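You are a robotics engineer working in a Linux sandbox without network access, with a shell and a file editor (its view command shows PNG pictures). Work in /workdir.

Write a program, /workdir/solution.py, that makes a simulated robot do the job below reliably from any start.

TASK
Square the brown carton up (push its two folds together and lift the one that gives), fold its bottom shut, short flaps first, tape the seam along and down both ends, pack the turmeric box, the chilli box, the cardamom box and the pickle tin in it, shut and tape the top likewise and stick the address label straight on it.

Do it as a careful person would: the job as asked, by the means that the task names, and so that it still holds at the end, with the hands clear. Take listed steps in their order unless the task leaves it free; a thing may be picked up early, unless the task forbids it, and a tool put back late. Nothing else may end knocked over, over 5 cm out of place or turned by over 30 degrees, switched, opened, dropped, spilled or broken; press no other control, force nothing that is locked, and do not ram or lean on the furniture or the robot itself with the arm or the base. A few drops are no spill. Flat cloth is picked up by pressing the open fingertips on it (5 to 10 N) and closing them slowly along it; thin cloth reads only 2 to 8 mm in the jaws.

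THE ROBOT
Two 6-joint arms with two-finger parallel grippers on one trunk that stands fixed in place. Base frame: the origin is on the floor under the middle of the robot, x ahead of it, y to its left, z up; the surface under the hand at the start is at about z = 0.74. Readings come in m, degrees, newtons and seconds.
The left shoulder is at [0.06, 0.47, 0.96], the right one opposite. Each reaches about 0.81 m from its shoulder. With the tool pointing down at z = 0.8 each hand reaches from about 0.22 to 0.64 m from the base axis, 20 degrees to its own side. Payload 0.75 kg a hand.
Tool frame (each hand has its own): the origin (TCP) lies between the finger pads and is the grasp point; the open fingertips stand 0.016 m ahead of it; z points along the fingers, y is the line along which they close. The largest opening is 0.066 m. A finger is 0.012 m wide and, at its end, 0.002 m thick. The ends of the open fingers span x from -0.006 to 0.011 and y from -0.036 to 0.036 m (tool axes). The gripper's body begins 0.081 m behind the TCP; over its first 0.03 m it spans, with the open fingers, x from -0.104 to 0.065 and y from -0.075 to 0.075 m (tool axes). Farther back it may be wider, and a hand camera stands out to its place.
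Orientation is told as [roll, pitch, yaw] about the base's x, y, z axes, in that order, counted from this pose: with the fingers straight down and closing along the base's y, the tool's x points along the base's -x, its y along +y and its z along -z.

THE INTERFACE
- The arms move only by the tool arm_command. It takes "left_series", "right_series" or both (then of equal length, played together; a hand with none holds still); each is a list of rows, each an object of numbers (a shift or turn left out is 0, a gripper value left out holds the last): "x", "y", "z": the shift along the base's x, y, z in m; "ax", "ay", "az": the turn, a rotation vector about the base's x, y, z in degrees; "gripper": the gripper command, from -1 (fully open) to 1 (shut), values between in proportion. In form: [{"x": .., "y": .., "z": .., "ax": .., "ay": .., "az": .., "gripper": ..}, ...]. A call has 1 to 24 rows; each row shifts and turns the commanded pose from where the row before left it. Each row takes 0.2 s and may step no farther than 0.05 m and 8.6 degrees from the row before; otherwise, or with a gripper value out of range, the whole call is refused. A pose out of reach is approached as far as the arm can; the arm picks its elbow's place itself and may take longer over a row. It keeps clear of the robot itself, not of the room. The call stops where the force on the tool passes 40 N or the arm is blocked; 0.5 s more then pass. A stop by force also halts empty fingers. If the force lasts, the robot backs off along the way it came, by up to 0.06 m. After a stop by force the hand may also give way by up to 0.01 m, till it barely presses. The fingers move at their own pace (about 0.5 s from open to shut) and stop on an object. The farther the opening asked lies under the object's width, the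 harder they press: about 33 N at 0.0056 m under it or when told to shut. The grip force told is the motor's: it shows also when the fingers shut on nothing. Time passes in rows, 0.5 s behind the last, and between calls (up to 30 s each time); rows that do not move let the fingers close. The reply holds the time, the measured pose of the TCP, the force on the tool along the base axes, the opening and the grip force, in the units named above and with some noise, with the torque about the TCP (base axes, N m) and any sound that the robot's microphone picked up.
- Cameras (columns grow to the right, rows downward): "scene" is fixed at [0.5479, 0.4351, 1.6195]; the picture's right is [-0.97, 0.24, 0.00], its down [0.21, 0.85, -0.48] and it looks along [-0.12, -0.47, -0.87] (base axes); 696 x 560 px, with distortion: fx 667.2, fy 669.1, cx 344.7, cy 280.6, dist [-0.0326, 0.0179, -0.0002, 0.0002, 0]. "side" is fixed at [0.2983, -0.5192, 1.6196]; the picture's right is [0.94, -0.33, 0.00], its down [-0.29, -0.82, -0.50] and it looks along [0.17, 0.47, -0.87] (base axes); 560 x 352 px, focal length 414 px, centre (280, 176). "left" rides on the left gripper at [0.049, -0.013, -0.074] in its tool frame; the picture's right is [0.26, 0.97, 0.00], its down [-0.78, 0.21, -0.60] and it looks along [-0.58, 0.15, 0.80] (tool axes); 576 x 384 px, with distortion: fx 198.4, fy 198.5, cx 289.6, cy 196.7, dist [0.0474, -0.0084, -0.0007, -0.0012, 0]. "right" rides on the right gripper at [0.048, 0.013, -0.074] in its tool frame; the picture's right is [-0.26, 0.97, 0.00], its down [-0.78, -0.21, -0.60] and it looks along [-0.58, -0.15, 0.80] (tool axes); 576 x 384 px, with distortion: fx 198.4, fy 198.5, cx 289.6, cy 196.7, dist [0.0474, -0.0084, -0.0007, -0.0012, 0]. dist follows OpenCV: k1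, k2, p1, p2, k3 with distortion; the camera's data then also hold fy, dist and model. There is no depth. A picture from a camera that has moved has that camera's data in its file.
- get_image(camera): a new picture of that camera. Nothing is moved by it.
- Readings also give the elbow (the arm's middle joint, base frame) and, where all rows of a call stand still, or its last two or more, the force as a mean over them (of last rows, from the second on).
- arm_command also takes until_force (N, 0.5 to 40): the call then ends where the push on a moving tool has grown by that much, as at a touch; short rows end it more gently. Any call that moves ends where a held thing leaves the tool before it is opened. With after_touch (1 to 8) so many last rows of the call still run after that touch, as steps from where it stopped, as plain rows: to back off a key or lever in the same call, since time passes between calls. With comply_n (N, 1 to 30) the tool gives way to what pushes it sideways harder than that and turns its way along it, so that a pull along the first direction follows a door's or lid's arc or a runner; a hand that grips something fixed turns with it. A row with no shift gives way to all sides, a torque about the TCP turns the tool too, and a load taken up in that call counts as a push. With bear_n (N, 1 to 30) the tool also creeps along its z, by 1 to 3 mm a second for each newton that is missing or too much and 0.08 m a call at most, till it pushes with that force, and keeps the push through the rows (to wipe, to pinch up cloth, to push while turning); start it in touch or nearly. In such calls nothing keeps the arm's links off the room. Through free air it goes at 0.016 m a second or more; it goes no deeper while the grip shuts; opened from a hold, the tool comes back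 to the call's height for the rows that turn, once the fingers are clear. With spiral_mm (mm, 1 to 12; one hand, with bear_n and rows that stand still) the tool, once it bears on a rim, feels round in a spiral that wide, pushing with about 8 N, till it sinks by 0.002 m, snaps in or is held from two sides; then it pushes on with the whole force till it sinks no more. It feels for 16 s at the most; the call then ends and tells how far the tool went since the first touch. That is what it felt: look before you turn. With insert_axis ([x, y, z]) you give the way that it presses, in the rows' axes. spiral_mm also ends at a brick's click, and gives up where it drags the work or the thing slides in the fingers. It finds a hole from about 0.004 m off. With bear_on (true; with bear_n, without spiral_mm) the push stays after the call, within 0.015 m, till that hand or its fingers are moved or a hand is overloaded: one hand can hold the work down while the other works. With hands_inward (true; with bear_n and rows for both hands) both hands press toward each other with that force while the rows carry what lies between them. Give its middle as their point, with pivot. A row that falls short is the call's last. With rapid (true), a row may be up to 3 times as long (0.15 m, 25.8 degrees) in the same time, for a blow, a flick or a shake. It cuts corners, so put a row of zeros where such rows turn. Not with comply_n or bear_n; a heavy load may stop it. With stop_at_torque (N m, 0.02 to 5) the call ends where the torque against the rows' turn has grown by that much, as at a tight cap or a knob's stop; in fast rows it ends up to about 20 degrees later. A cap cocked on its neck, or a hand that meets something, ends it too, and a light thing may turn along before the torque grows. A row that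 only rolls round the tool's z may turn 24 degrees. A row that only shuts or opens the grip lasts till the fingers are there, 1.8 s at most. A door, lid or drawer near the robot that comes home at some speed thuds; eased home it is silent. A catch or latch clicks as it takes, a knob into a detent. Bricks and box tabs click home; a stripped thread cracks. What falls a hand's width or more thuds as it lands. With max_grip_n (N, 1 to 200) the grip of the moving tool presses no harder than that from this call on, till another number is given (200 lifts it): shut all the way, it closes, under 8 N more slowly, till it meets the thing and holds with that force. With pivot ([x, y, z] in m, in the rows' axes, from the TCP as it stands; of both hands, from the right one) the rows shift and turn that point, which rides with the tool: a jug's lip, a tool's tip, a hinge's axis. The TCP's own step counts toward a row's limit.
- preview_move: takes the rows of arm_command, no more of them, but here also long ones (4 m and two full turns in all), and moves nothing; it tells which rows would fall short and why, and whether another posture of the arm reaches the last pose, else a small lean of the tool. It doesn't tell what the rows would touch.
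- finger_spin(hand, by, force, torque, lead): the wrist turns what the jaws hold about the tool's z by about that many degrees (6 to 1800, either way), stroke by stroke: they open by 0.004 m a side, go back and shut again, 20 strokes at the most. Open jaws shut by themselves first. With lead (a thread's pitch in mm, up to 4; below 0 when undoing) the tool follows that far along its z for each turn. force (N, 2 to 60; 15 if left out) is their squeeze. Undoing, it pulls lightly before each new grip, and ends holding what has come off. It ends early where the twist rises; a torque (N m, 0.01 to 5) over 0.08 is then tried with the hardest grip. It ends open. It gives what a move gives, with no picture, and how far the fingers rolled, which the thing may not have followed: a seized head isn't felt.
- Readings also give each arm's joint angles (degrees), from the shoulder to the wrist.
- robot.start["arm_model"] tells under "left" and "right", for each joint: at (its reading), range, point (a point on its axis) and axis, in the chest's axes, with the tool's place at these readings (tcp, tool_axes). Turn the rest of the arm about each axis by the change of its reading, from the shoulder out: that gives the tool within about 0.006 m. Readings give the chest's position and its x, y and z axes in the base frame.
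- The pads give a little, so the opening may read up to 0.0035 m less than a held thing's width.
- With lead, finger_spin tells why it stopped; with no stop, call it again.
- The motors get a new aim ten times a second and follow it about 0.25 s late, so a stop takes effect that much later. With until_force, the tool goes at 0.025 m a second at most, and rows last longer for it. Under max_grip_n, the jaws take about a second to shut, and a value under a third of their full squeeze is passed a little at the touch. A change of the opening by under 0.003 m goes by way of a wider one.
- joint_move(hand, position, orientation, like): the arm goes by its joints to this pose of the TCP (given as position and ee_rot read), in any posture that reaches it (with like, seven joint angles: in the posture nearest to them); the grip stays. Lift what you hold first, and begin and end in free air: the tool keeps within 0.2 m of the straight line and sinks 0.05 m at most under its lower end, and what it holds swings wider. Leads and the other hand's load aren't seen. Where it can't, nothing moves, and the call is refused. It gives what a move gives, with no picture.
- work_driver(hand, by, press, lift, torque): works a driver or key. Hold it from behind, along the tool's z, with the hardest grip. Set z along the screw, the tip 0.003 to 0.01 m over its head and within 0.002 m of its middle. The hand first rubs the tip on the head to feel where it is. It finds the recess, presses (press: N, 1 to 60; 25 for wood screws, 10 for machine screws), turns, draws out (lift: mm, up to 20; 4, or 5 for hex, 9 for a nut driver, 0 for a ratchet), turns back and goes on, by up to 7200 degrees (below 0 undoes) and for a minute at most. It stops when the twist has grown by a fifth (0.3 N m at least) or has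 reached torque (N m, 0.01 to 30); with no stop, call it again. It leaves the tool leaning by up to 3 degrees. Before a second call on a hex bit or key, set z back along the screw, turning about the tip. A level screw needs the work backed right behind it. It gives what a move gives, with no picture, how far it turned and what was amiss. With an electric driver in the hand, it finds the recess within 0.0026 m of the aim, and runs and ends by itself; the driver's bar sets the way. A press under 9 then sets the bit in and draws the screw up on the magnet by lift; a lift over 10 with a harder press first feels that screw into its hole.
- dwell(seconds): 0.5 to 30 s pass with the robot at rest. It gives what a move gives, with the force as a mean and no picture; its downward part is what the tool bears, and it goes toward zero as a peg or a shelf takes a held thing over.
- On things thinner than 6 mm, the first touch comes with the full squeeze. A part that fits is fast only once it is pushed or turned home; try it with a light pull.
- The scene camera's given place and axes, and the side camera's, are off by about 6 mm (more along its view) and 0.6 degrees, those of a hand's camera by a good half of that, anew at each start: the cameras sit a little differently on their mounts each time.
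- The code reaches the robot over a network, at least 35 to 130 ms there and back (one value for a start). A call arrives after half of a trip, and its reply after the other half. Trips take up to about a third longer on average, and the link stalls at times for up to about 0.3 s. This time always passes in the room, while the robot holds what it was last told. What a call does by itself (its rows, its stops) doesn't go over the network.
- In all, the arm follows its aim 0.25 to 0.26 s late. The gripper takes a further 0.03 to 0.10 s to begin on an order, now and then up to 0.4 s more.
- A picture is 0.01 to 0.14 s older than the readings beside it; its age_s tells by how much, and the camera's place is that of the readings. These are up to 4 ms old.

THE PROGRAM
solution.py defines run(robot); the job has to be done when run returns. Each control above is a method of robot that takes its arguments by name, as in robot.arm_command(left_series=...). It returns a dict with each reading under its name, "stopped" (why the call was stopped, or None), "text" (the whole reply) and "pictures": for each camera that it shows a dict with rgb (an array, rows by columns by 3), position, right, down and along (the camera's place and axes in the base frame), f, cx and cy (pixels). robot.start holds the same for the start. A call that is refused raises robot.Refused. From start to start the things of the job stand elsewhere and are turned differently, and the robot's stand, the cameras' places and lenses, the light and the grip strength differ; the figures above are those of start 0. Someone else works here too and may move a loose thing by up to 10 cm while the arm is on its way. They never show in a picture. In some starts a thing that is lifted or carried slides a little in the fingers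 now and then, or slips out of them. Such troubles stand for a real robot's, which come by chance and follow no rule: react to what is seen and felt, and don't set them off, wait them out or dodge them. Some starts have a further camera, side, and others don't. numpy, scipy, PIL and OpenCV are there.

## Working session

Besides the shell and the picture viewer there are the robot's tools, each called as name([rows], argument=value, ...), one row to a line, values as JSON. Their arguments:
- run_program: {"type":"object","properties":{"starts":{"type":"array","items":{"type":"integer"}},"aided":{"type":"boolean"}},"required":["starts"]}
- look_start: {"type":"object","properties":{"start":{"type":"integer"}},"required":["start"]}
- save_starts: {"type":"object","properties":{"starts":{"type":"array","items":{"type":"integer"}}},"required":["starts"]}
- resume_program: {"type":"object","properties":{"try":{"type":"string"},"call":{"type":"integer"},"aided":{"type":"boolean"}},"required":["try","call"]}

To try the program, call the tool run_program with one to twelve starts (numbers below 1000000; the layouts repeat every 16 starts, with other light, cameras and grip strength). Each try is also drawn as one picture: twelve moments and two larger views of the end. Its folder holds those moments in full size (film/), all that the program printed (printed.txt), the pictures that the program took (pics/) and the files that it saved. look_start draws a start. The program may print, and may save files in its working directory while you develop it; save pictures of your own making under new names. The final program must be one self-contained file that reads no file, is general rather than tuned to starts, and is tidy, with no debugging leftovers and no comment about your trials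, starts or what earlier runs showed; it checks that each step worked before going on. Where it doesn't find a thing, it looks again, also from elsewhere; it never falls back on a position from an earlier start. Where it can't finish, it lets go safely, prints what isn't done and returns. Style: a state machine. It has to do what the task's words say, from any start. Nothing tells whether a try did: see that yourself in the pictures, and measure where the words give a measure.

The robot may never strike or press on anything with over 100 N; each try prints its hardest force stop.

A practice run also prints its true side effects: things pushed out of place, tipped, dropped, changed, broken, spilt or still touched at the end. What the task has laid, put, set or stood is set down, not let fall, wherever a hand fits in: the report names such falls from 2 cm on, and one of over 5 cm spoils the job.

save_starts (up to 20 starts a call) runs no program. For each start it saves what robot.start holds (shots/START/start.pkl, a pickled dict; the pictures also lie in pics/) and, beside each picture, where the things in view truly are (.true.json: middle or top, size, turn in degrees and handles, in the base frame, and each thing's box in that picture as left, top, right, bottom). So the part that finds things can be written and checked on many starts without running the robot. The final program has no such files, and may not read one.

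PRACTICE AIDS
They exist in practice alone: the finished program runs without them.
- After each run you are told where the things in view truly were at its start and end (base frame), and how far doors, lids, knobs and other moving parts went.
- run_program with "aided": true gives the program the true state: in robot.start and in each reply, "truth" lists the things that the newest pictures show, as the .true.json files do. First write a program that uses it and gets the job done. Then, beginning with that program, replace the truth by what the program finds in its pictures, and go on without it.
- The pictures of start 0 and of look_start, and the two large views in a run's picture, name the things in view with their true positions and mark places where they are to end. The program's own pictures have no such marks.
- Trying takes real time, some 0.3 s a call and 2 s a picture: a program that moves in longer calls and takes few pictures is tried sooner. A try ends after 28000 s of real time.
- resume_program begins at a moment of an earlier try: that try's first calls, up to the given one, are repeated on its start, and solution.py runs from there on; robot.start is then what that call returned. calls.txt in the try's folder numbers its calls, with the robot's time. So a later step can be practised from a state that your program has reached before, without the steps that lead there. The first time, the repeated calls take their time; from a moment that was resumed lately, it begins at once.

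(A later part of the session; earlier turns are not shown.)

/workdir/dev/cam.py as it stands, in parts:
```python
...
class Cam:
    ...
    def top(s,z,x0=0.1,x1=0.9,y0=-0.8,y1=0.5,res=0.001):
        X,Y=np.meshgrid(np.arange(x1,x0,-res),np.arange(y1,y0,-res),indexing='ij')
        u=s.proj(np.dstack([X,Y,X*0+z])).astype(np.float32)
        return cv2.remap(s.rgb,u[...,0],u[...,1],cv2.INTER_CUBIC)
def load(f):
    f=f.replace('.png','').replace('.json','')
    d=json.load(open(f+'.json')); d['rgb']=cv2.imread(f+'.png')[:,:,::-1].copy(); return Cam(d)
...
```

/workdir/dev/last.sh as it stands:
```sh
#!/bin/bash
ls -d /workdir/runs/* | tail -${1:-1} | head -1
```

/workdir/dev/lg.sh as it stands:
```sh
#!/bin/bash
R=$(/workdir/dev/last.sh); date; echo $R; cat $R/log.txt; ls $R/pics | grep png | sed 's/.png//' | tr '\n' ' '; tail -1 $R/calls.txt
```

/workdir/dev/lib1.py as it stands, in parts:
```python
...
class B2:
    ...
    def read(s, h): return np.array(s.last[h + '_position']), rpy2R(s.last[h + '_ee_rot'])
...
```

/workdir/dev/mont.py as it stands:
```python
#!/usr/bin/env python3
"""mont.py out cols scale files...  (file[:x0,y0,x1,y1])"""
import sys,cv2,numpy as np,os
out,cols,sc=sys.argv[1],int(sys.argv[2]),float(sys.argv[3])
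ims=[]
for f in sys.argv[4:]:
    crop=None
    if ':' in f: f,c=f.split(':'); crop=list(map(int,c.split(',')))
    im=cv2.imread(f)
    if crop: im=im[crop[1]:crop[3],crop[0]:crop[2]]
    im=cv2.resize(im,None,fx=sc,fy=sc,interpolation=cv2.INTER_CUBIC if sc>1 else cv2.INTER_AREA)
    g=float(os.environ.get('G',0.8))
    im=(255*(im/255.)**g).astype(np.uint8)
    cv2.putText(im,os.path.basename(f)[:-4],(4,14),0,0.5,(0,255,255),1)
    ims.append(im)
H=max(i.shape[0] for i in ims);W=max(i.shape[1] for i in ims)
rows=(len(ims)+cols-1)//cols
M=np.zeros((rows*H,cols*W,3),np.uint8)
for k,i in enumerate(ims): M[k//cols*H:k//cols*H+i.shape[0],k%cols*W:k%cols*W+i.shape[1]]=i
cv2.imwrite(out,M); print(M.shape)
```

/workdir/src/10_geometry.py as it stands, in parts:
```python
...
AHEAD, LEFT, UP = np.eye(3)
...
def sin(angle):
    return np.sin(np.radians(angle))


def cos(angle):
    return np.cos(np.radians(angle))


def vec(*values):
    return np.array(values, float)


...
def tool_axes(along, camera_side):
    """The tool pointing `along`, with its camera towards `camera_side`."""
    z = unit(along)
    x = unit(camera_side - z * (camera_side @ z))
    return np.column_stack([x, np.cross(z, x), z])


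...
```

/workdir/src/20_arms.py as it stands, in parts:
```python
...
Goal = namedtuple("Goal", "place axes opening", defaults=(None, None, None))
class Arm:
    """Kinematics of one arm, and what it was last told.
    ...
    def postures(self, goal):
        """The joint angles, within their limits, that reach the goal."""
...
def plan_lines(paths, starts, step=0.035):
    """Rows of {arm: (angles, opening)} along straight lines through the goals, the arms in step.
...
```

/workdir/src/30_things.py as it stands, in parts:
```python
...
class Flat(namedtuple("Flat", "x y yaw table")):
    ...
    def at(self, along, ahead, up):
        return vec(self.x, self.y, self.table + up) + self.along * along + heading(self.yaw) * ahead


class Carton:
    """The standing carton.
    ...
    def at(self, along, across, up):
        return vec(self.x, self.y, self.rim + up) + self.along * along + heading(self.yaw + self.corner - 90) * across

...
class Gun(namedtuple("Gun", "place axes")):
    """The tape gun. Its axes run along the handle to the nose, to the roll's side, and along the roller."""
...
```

```bash
cd /workdir && dev/lg.sh
```

```text
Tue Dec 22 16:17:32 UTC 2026
/workdir/runs/037_start0
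* see call 101 t 183.9  bbf=87 fbf=89 lbf=89 lw=90 rbf=101 | carton [0.327, -0.198, 0.876] y-70.0 t90 | pe gun [0.457, -0.509, 0.904] y10.0 t24
   l [ 0.402 -0.093  0.934] e [ 9  3 23] [-3 -2  1] F [ 3  0 11] q [ 54  36  69  19  34 -22] w 0.0652
   r [ 0.594 -0.535  0.849] e [-2 -1 -6] [0 1 0] F [ 0  0 -9] q [-11   0 118   3  52 -22] w 0.0218
  carton [ 0.4085 -0.1675  0.876 ] 20.0 90.51751410265291
* wall 108 cmd [-0.12  -0.    -0.045] kin [-0.133 -0.004 -0.051] true lean 13 s -0.136 t -0.001 z -0.052 w 0.0218 F [-5 -7 -6] q [  35  -11  117  -49   31 -136]
* up 109 cmd [-0.12  0.   -0.  ] kin [-0.133 -0.002 -0.005]  w 0.0218 F [ -3   0 -10] q [  36  -13  110  -41   37 -145]
  sound 10 rip
* edge 110 cmd [-0.105 -0.     0.011] kin [-0.125  0.004  0.012]  w 0.0218 F [-7 -6 -2] q [  38  -12  107  -42   41 -145]
  sound 11 rip, rip
* top2 112 cmd [0.03  0.    0.011] kin [0.022 0.006 0.016] true lean 22 s -0.011 t 0.004 z 0.016 w 0.0238 F [-4 -5 -1] q [  60    0   93  -54   56 -125]
  sound 16 rip, rip
* top3 116 cmd [0.125 0.    0.011] kin [0.118 0.007 0.014]  w 0.0236 F [-9 -6 -2] q [  72   15   73  -58   69 -122]
== checkpoint top call 117 t 214.8
  sound 18 rip
* (0.15, 0.011, 15) 119 cmd [ 0.15  -0.     0.011] kin [0.141 0.009 0.014] true lean 25 s 0.113 t 0.005 z 0.017 w 0.0236 F [-9 -5 -2] q [  74   19   67  -58   72 -123]
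* (0.175, 0.008, 18) 121 cmd [ 0.175 -0.     0.008] kin [ 0.173 -0.    -0.004] true lean 19 s 0.171 t -0.006 z -0.008 w 0.0221 F [-13  -9 -10] q [  77   28   56  -57   78 -125]
* (0.172, -0.015, 26) 123 cmd [ 0.172  0.    -0.015] kin [ 0.171 -0.001 -0.026] true lean 27 s 0.167 t -0.007 z -0.030 w 0.0221 F [-15  -9  -9] q [  79   35   50  -61   82 -128]
* (0.15, -0.04, 34) 125 cmd [ 0.15 -0.   -0.04] kin [ 0.146  0.001 -0.05 ] true lean 36 s 0.141 t -0.005 z -0.053 w 0.0221 F [-2 -1 -3] q [  80   39   52  -65   83 -130]
* (0.13, -0.05, 36) 127 cmd [ 0.13 -0.   -0.05] kin [ 0.141 -0.001 -0.055] true lean 36 s 0.137 t -0.008 z -0.058 w 0.0221 F [20  8  0] q [  80   36   58  -67   81 -127]
* (0.128, -0.07, 36) 129 cmd [ 0.128 -0.    -0.07 ] kin [ 0.143 -0.004 -0.072] true lean 36 s 0.140 t -0.009 z -0.076 w 0.0221 F [14  3  1] q [  81   36   62  -68   79 -124]
* (0.13, -0.07, 28) 131 cmd [ 0.13  0.   -0.07] kin [ 0.149 -0.007 -0.07 ] true lean 27 s 0.148 t -0.011 z -0.074 w 0.0221 F [17  6  0] q [  79   29   71  -66   73 -117]
* (0.132, -0.07, 20) 133 cmd [ 0.132  0.    -0.07 ] kin [ 0.152 -0.004 -0.064] true lean 19 s 0.153 t -0.009 z -0.068 w 0.0221 F [14  3  2] q [  77   22   79  -64   66 -111]
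* (0.135, -0.07, 12) 135 cmd [ 0.135 -0.    -0.07 ] kin [ 0.16  -0.004 -0.057] true lean 11 s 0.161 t -0.009 z -0.060 w 0.0221 F [14  3  5] q [  74   15   86  -63   59 -106]
  sound 36 snap
* (0.17, -0.065, 12) 137 cmd [ 0.17   0.    -0.065] kin [ 0.172  0.    -0.068] true lean 12 s 0.174 t -0.005 z -0.071 w 0.0221 F [-6 -5 -2] q [  75   21   79  -61   63 -107]
* away 140 cmd [0.18 0.   0.05] kin [0.179 0.003 0.04 ] true lean 21 s 0.178 t -0.006 z 0.036 w 0.0221 F [-16  -9 -12] q [  78   35   37  -57   86 -137]
* free call 144 t 240.6  bbf=90 fbf=90 lbf=90 lw=90 rbf=101 | carton [0.343, -0.217, 0.876] y-66.0 t90 | pe gun [0.373, -0.083, 1.132] y-71.0 t90
   l [0.32  0.448 1.173] e [-3  1 19] [ 1  0 -1] F [3 0 4] q [  3 -33  99   1  86   0] w 0.0101
   r [ 0.377 -0.072  0.985] e [ 3  2 -8] [-2 -1  1] F [ 4 14  2] q [  70   13   66  -53   74 -131] w 0.0221
== checkpoint cut call 145 t 241.5
129_side 130_scene 137_side 142_side 150_scene 152_scene 154_scene 156_scene 158_scene 160_scene 162_scene 164_scene 166_scene 168_scene 170_scene 171_side 175_scene 145 241.5 s arm_command
```

```bash
cd /workdir && R=runs/037_start0; python3 dev/mont.py v/a.png 4 2.2 $R/pics/{152,154,156,158,160,162,164,166,168,170,175}_scene.png:290,0,500,240
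```

```text
(1584, 1848, 3)
```

View /workdir/v/a.png

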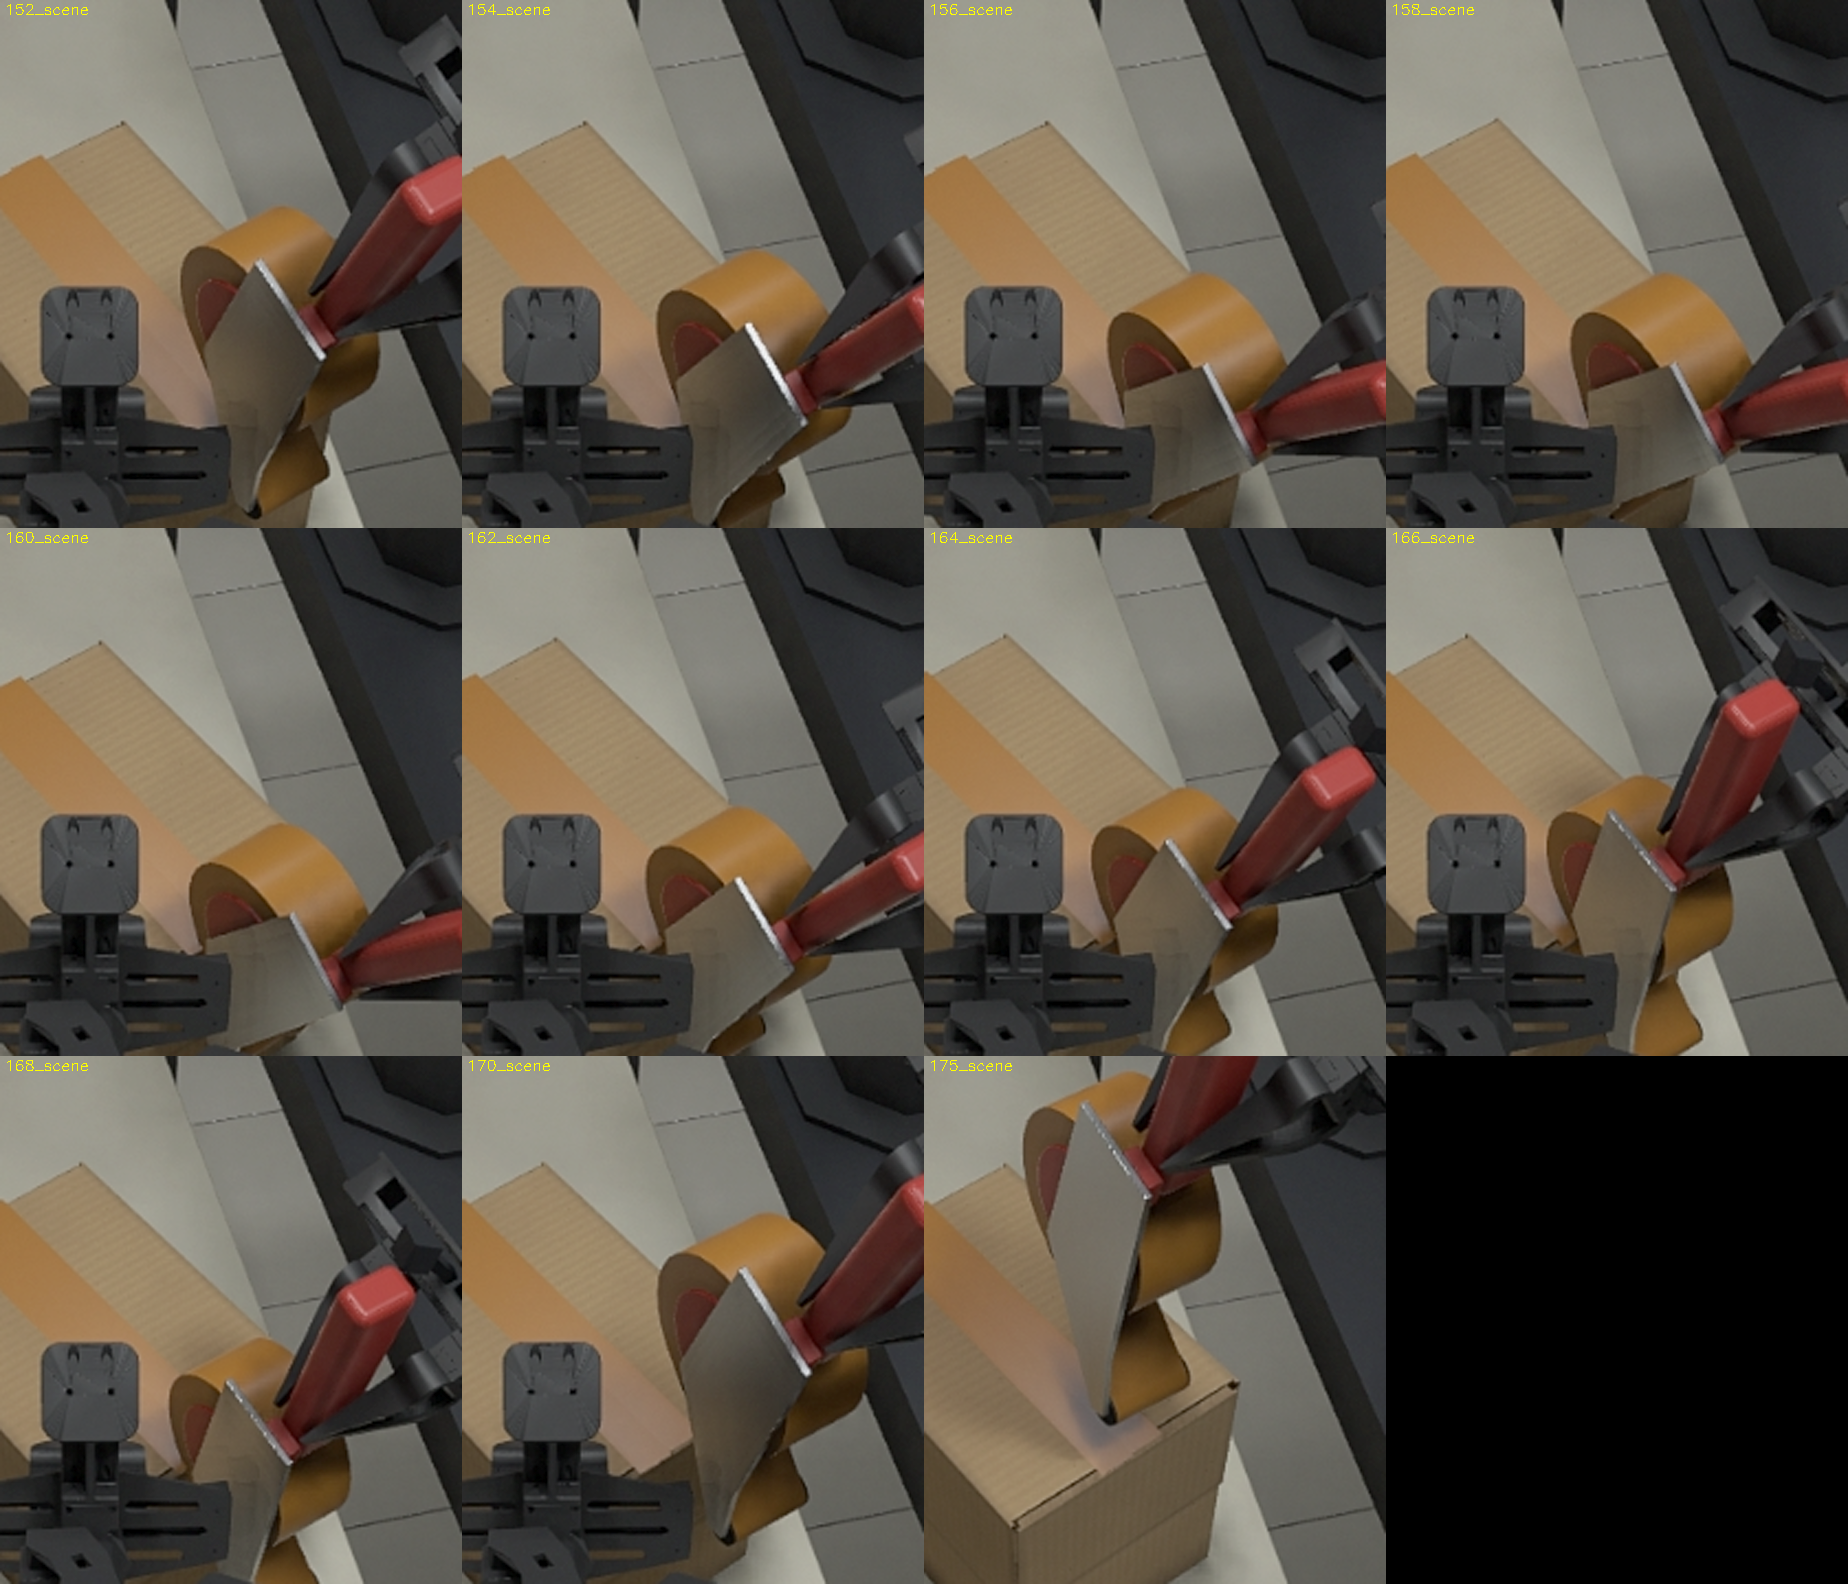

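```bash
cd /workdir && R=runs/037_start0; python3 dev/mont.py v/a.png 3 5 $R/pics/{150,152,154,166,170}_scene.png:360,160,480,280 $R/pics/175_scene.png:320,120,440,240; ls $R/film; cat $R/calls.txt | tail -30
```

```text
(1200, 1800, 3)
00_183s.png
01_194s.png
02_205s.png
03_216s.png
04_218s.png
05_222s.png
06_224s.png
07_226s.png
08_227s.png
09_231s.png
10_234s.png
11_242s.png
116 214.0 s arm_command
117 214.8 s arm_command
118 216.4 s arm_command
119 216.4 s get_image
120 218.2 s arm_command
121 218.3 s get_image
122 219.9 s arm_command
123 219.9 s get_image
124 221.9 s arm_command
125 222.0 s get_image
126 223.6 s arm_command
127 223.7 s get_image
128 225.2 s arm_command
129 225.3 s get_image
130 226.3 s arm_command
131 226.4 s get_image
132 227.3 s arm_command
133 227.4 s get_image
134 228.4 s arm_command
135 228.5 s get_image
136 230.7 s arm_command
137 230.7 s get_image
138 233.7 s arm_command
139 233.8 s get_image
140 233.9 s get_image
141 235.0 s arm_command
142 239.2 s arm_command
143 240.6 s arm_command
144 240.7 s get_image
145 241.5 s arm_command
```

View /workdir/v/a.png

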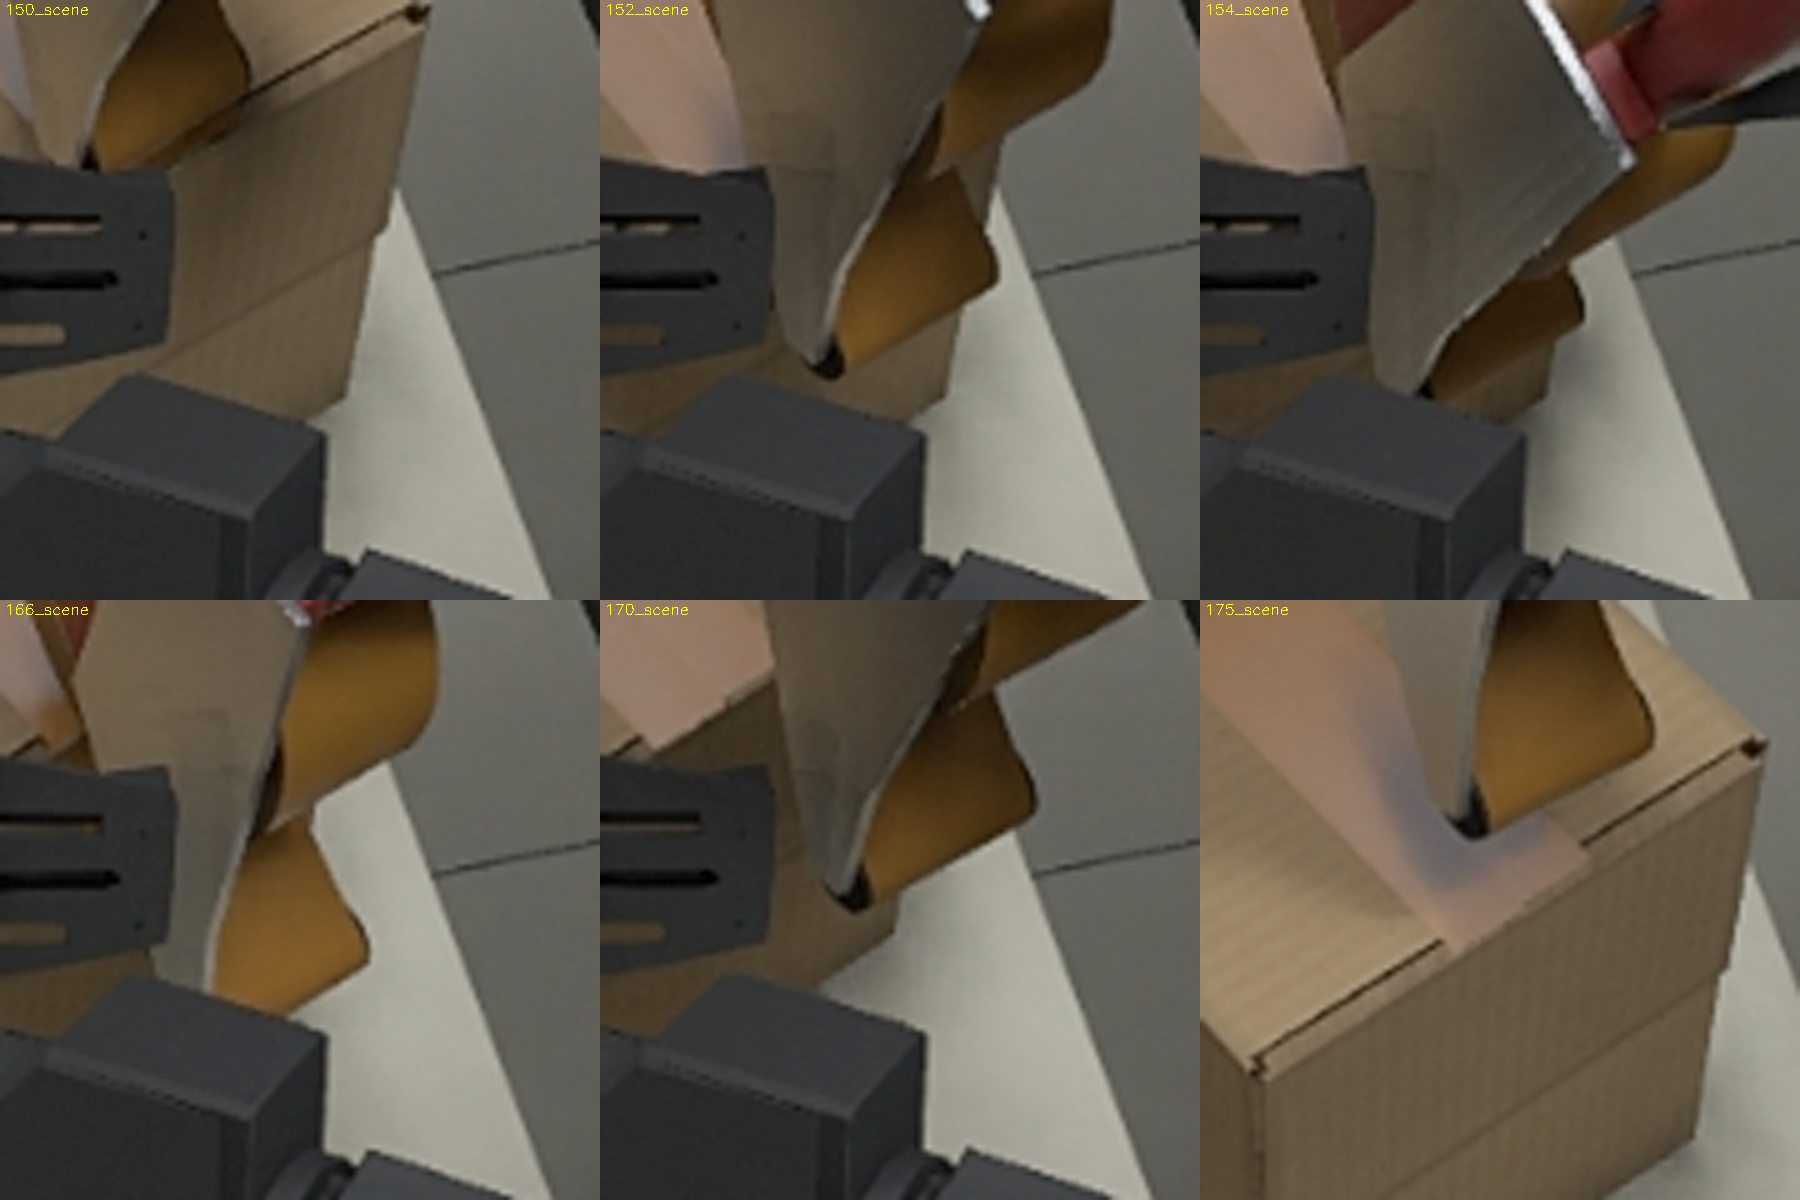

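```bash
cd /workdir; cat dev/S.py; cat > dev/f1.py <<'E'
exec(open('/workdir/dev/S.py').read())
def inhand(al,big=True,u=.048):
    z=vec(sin(al),0,-cos(al)); R=tool_axes(z,AHEAD if big else -AHEAD); return Gun(R.T@-vec(u,0,-.007),R.T)
def path(c,g,l0=-50,l1=48):
    def R(s,up,lean):
        nose=-UP*cos(lean)-c.along*sin(lean); ax=np.column_stack([nose,np.cross(-c.across,nose),-c.across]); return Goal(c.at(s,0,up),ax@g.axes.T)
    return [R(-.16,-.05,l0),R(-.13,-.05,l0),R(-.13,0,l0+5),R(-.12,.015,-30),R(-.08,.015,-15),R(0,.015,10),R(.12,.015,40),R(.145,0,l1),R(.135,-.055,l1),R(.17,-.07,20)]
if __name__=='__main__':
  a=Arm('right')
  for al in (0,10,30,37,45):
    g=inhand(al); a.point=g.at(Gun.ROLLER)
    for x,y,psi in ((.42,-.17,20),(.42,-.2,20),(.42,-.17,35),(.42,-.2,35),(.45,-.17,35),(.42,-.17,50)):
        s=''
        for up in (False,True):
            c=Carton(x,y,psi,.74,up); P=path(c,g); best='   none'+' '*40
            for q in a.postures(P[0]):
                rows=plan_lines({a:P},{a:q})
                if rows:
                    Q=np.array([r[a][0] for r in rows]); best='q3 %3d-%3d |q5|>%2d q4 %4d %4d q6 %4d %4d q2<%d'%(Q[:,2].min(),Q[:,2].max(),abs(Q[:,4]).min(),Q[:,3].min(),Q[:,3].max(),Q[:,5].min(),Q[:,5].max(),Q[:,1].max())
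            s+=' | '+best
        print(al,x,y,psi,s)
E
python3 dev/f1.py
```

```text
import os,sys,types,glob
os.makedirs('/tmp/dry',exist_ok=True); _c=os.getcwd(); os.chdir('/tmp/dry')
for _f in sorted(glob.glob('/workdir/src/*.py'))+['/workdir/dev/shim.py']: exec(compile(open(_f).read(),_f,'exec'),globals())
os.chdir(_c)
0 0.42 -0.17 20  | q3  79-135 |q5|>30 q4  -37   77 q6 -113   67 q2<35 | q3  83-141 |q5|>49 q4  -34   72 q6 -101   58 q2<44
0 0.42 -0.2 20  | q3  88-135 |q5|>29 q4  -43   75 q6 -109   71 q2<30 | q3  92-142 |q5|>48 q4  -40   69 q6  -96   60 q2<40
0 0.42 -0.17 35  | q3 102-127 |q5|>27 q4  -54   65 q6  -99   82 q2<28 | q3 106-134 |q5|>45 q4  -50   57 q6  -85   72 q2<41
0 0.42 -0.2 35  | q3 107-130 |q5|>27 q4  -58   63 q6  -96   85 q2<29 | q3 106-138 |q5|>46 q4  -54   55 q6  -81   75 q2<42
0 0.45 -0.17 35  | q3 101-122 |q5|>26 q4  -55   62 q6  -97   85 q2<32 | q3 100-129 |q5|>44 q4  -51   54 q6  -84   76 q2<44
0 0.42 -0.17 50  | q3  83-130 |q5|>27 q4  -69   47 q6  -84   99 q2<41 | q3  82-136 |q5|>46 q4  -65   39 q6  -70   90 q2<52
10 0.42 -0.17 20  | q3  68-131 |q5|>12 q4  -55   91 q6 -125   83 q2<37 | q3  74-138 |q5|>31 q4  -49   86 q6 -112   66 q2<45
10 0.42 -0.2 20  | q3  79-130 |q5|>11 q4  -62   89 q6 -120   86 q2<32 | q3  84-139 |q5|>30 q4  -54   84 q6 -107   69 q2<41
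10 0.42 -0.17 35  | q3  95-122 |q5|>10 q4  -73   81 q6 -113   96 q2<28 | q3 100-131 |q5|>27 q4  -65   74 q6  -98   83 q2<40
10 0.42 -0.2 35  | q3 101-125 |q5|> 9 q4  -77   79 q6 -109   98 q2<29 | q3 101-134 |q5|>28 q4  -69   71 q6  -94   85 q2<41
10 0.45 -0.17 35  | q3  94-117 |q5|>10 q4  -75   80 q6 -112   99 q2<32 | q3  95-126 |q5|>26 q4  -66   71 q6  -97   87 q2<43
10 0.42 -0.17 50  | q3  75-126 |q5|>11 q4  -86   68 q6 -101  111 q2<43 | q3  74-132 |q5|>28 q4  -79   57 q6  -83  101 q2<53
30 0.42 -0.17 20  | q3  33-119 |q5|>20 q4  -71   94 q6  -75   67 q2<50 | q3  47-127 |q5|> 3 q4  -73  103 q6  -92   81 q2<52
30 0.42 -0.2 20  | q3  52-117 |q5|>21 q4  -72   91 q6  -74   70 q2<39 | q3  62-128 |q5|> 4 q4  -74   99 q6  -90   85 q2<45
30 0.42 -0.17 35  | q3  75-108 |q5|>22 q4  -76   83 q6  -64   70 q2<32 | q3  82-120 |q5|> 6 q4  -82   88 q6  -76   88 q2<41
30 0.42 -0.2 35  | q3  84-111 |q5|>22 q4  -78   80 q6  -63   72 q2<33 | q3  86-123 |q5|> 6 q4  -85   85 q6  -78   92 q2<42
30 0.45 -0.17 35  | q3  74-103 |q5|>22 q4  -77   81 q6  -59   67 q2<37 | q3  79-114 |q5|> 6 q4  -83   86 q6  -74   87 q2<45
30 0.42 -0.17 50  | q3  49-114 |q5|>21 q4  -85   74 q6  -59   70 q2<52 | q3  52-121 |q5|> 5 q4  -99   77 q6  -80   99 q2<59
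37 0.42 -0.17 20  |    none                                         |    none                                        
37 0.42 -0.2 20  | q3  37-111 |q5|>32 q4  -66   81 q6  -66   62 q2<46 | q3  51-123 |q5|>15 q4  -67   88 q6  -81   75 q2<48
37 0.42 -0.17 35  | q3  65-101 |q5|>33 q4  -69   74 q6  -56   59 q2<34 | q3  75-114 |q5|>17 q4  -73   78 q6  -68   76 q2<43
37 0.42 -0.2 35  | q3  76-105 |q5|>33 q4  -70   72 q6  -56   61 q2<36 | q3  79-118 |q5|>17 q4  -74   76 q6  -67   79 q2<44
37 0.45 -0.17 35  | q3  64- 96 |q5|>33 q4  -69   73 q6  -52   56 q2<40 | q3  72-109 |q5|>18 q4  -74   77 q6  -63   73 q2<47
37 0.42 -0.17 50  | q3  34-108 |q5|>32 q4  -76   68 q6  -50   56 q2<59 | q3  39-116 |q5|>16 q4  -83   69 q6  -65   80 q2<64
45 0.42 -0.17 20  |    none                                         |    none                                        
45 0.42 -0.2 20  |    none                                         | q3  34-117 |q5|>28 q4  -61   77 q6  -71   65 q2<55
45 0.42 -0.17 35  | q3  53- 94 |q5|>45 q4  -62   66 q6  -49   50 q2<38 | q3  65-108 |q5|>29 q4  -64   69 q6  -60   63 q2<45
45 0.42 -0.2 35  | q3  66- 97 |q5|>45 q4  -63   65 q6  -49   51 q2<39 | q3  71-111 |q5|>29 q4  -65   67 q6  -59   65 q2<47
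45 0.45 -0.17 35  | q3  51- 88 |q5|>46 q4  -62   65 q6  -44   46 q2<44 | q3  63-102 |q5|>30 q4  -65   68 q6  -54   59 q2<51
45 0.42 -0.17 50  |    none                                         |    none                                        
```

```bash
cd /workdir && cat > dev/top16.py <<'E'
import sys; sys.path.insert(0,'dev')
from cam import *
ims=[]
for s in range(16):
    c=load(f'shots/{s}/pics/000_scene'); im=np.ascontiguousarray(c.top(.75,.2,.8,-.75,.6,.003)[:,:,::-1]); im=(255*(im/255.)**.7).astype(np.uint8)
    P=lambda x,y:(int((.6-y)/.003),int((.8-x)/.003))
    for (x,y,a),col in (((.42,-.17,35),(0,0,255)),((.40,-.07,30),(255,0,0))):
        a=np.radians(a); S=np.array([-np.sin(a),np.cos(a)]); T=np.array([np.cos(a),np.sin(a)])
        cv2.polylines(im,[np.array([P(*(np.array([x,y])+i*.124*S+j*.089*T)) for i,j in ((1,1),(1,-1),(-1,-1),(-1,1))])],True,col,1)
    cv2.putText(im,str(s),(5,20),0,.7,(0,255,255),2); ims.append(im)
cv2.imwrite('v/a.png',np.vstack([np.hstack(ims[k:k+4]) for k in range(0,16,4)]))
E
python3 dev/top16.py; python3 - <<'E'
import json
for s in range(16):
    T={}
    import glob
    for f in glob.glob(f'/workdir/shots/{s}/pics/*.true.json'):
        for t in json.load(open(f))['things']: T[t['name']]=t
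    o=''
    for n in ('brown carton','red tape gun','label feeder','turmeric box','chilli box','cardamom box','pickle tin'):
        t=T.get(n); o+=' | '+('%.2f %5.2f %4d'%(t['centre'][0],t['centre'][1],t['yaw']) if t else ' '*15)
    print('%2d'%s,o, 'side' if glob.glob(f'/workdir/shots/{s}/pics/000_side.png') else '')
E
```

```text
 0  | 0.45 -0.09  -90 |                 | 0.59  0.17  -90 | 0.31  0.11  -90 | 0.37  0.23 -142 | 0.45  0.10   70 | 0.47  0.26  174 side
 1  | 0.46 -0.23  -92 |                 |                 | 0.38  0.23  -31 | 0.39  0.07   30 | 0.54  0.22  149 | 0.38 -0.05  126 side
 2  | 0.50 -0.18  -90 |                 | 0.64  0.07  -90 | 0.35 -0.01  166 | 0.40  0.15 -157 | 0.50  0.02  -80 | 0.51  0.21   25 side
 3  | 0.51 -0.01  -90 |                 | 0.56  0.23  -91 | 0.32  0.11  -31 | 0.38  0.31  -90 | 0.41  0.18  -91 | 0.62  0.35  -14 side
 4  |                 |                 |                 | 0.45  0.02   -6 | 0.44  0.16   25 | 0.55  0.03  -98 | 0.51  0.29  -64 side
 5  | 0.53 -0.22  -98 |                 |                 | 0.41 -0.01   93 | 0.36  0.14 -142 | 0.50  0.11   18 | 0.57  0.20  134 side
 6  | 0.46 -0.08  -83 |                 | 0.63  0.29  -79 | 0.38  0.14  131 | 0.41  0.30  102 | 0.53  0.13   35 | 0.51  0.30 -106 side
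 7  | 0.50 -0.21 -101 |                 |                 | 0.40  0.24  103 | 0.37  0.13   26 | 0.40  0.03 -151 | 0.56 -0.01 -155 side
 8  | 0.48 -0.21  -96 |                 | 0.60  0.02 -100 | 0.33  0.05 -159 | 0.32  0.18   78 | 0.46 -0.01  115 | 0.48  0.16   77 side
 9  | 0.48 -0.24  -88 |                 | 0.61 -0.01  -93 | 0.33  0.00  -82 | 0.37  0.20  -50 | 0.46 -0.01  -56 | 0.49  0.09  -39 side
10  | 0.39 -0.17  -80 |                 |                 | 0.32  0.04   47 | 0.36  0.29   94 | 0.48  0.06  -59 | 0.34  0.17 -124 side
11  | 0.45 -0.09  -90 |                 |                 | 0.28  0.10  -86 | 0.47  0.16 -125 | 0.47  0.30    8 | 0.37  0.32  -64 side
12  | 0.45 -0.23  -90 |                 |                 | 0.34 -0.06  -23 | 0.38  0.05  -87 | 0.47 -0.07   82 | 0.40  0.17   62 side
13  | 0.46 -0.13  -91 |                 | 0.61  0.14  -82 | 0.35  0.12    4 | 0.38  0.25   23 | 0.47  0.05 -159 | 0.55  0.30  117 side
14  | 0.45 -0.20  -75 |                 |                 | 0.37  0.03   98 | 0.34  0.16 -138 | 0.48  0.09  -82 | 0.52  0.22 -166 side
15  | 0.40 -0.12  -78 |                 |                 | 0.38  0.07   25 | 0.39  0.24 -168 | 0.56  0.11   73 | 0.50  0.28  -88 side
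```

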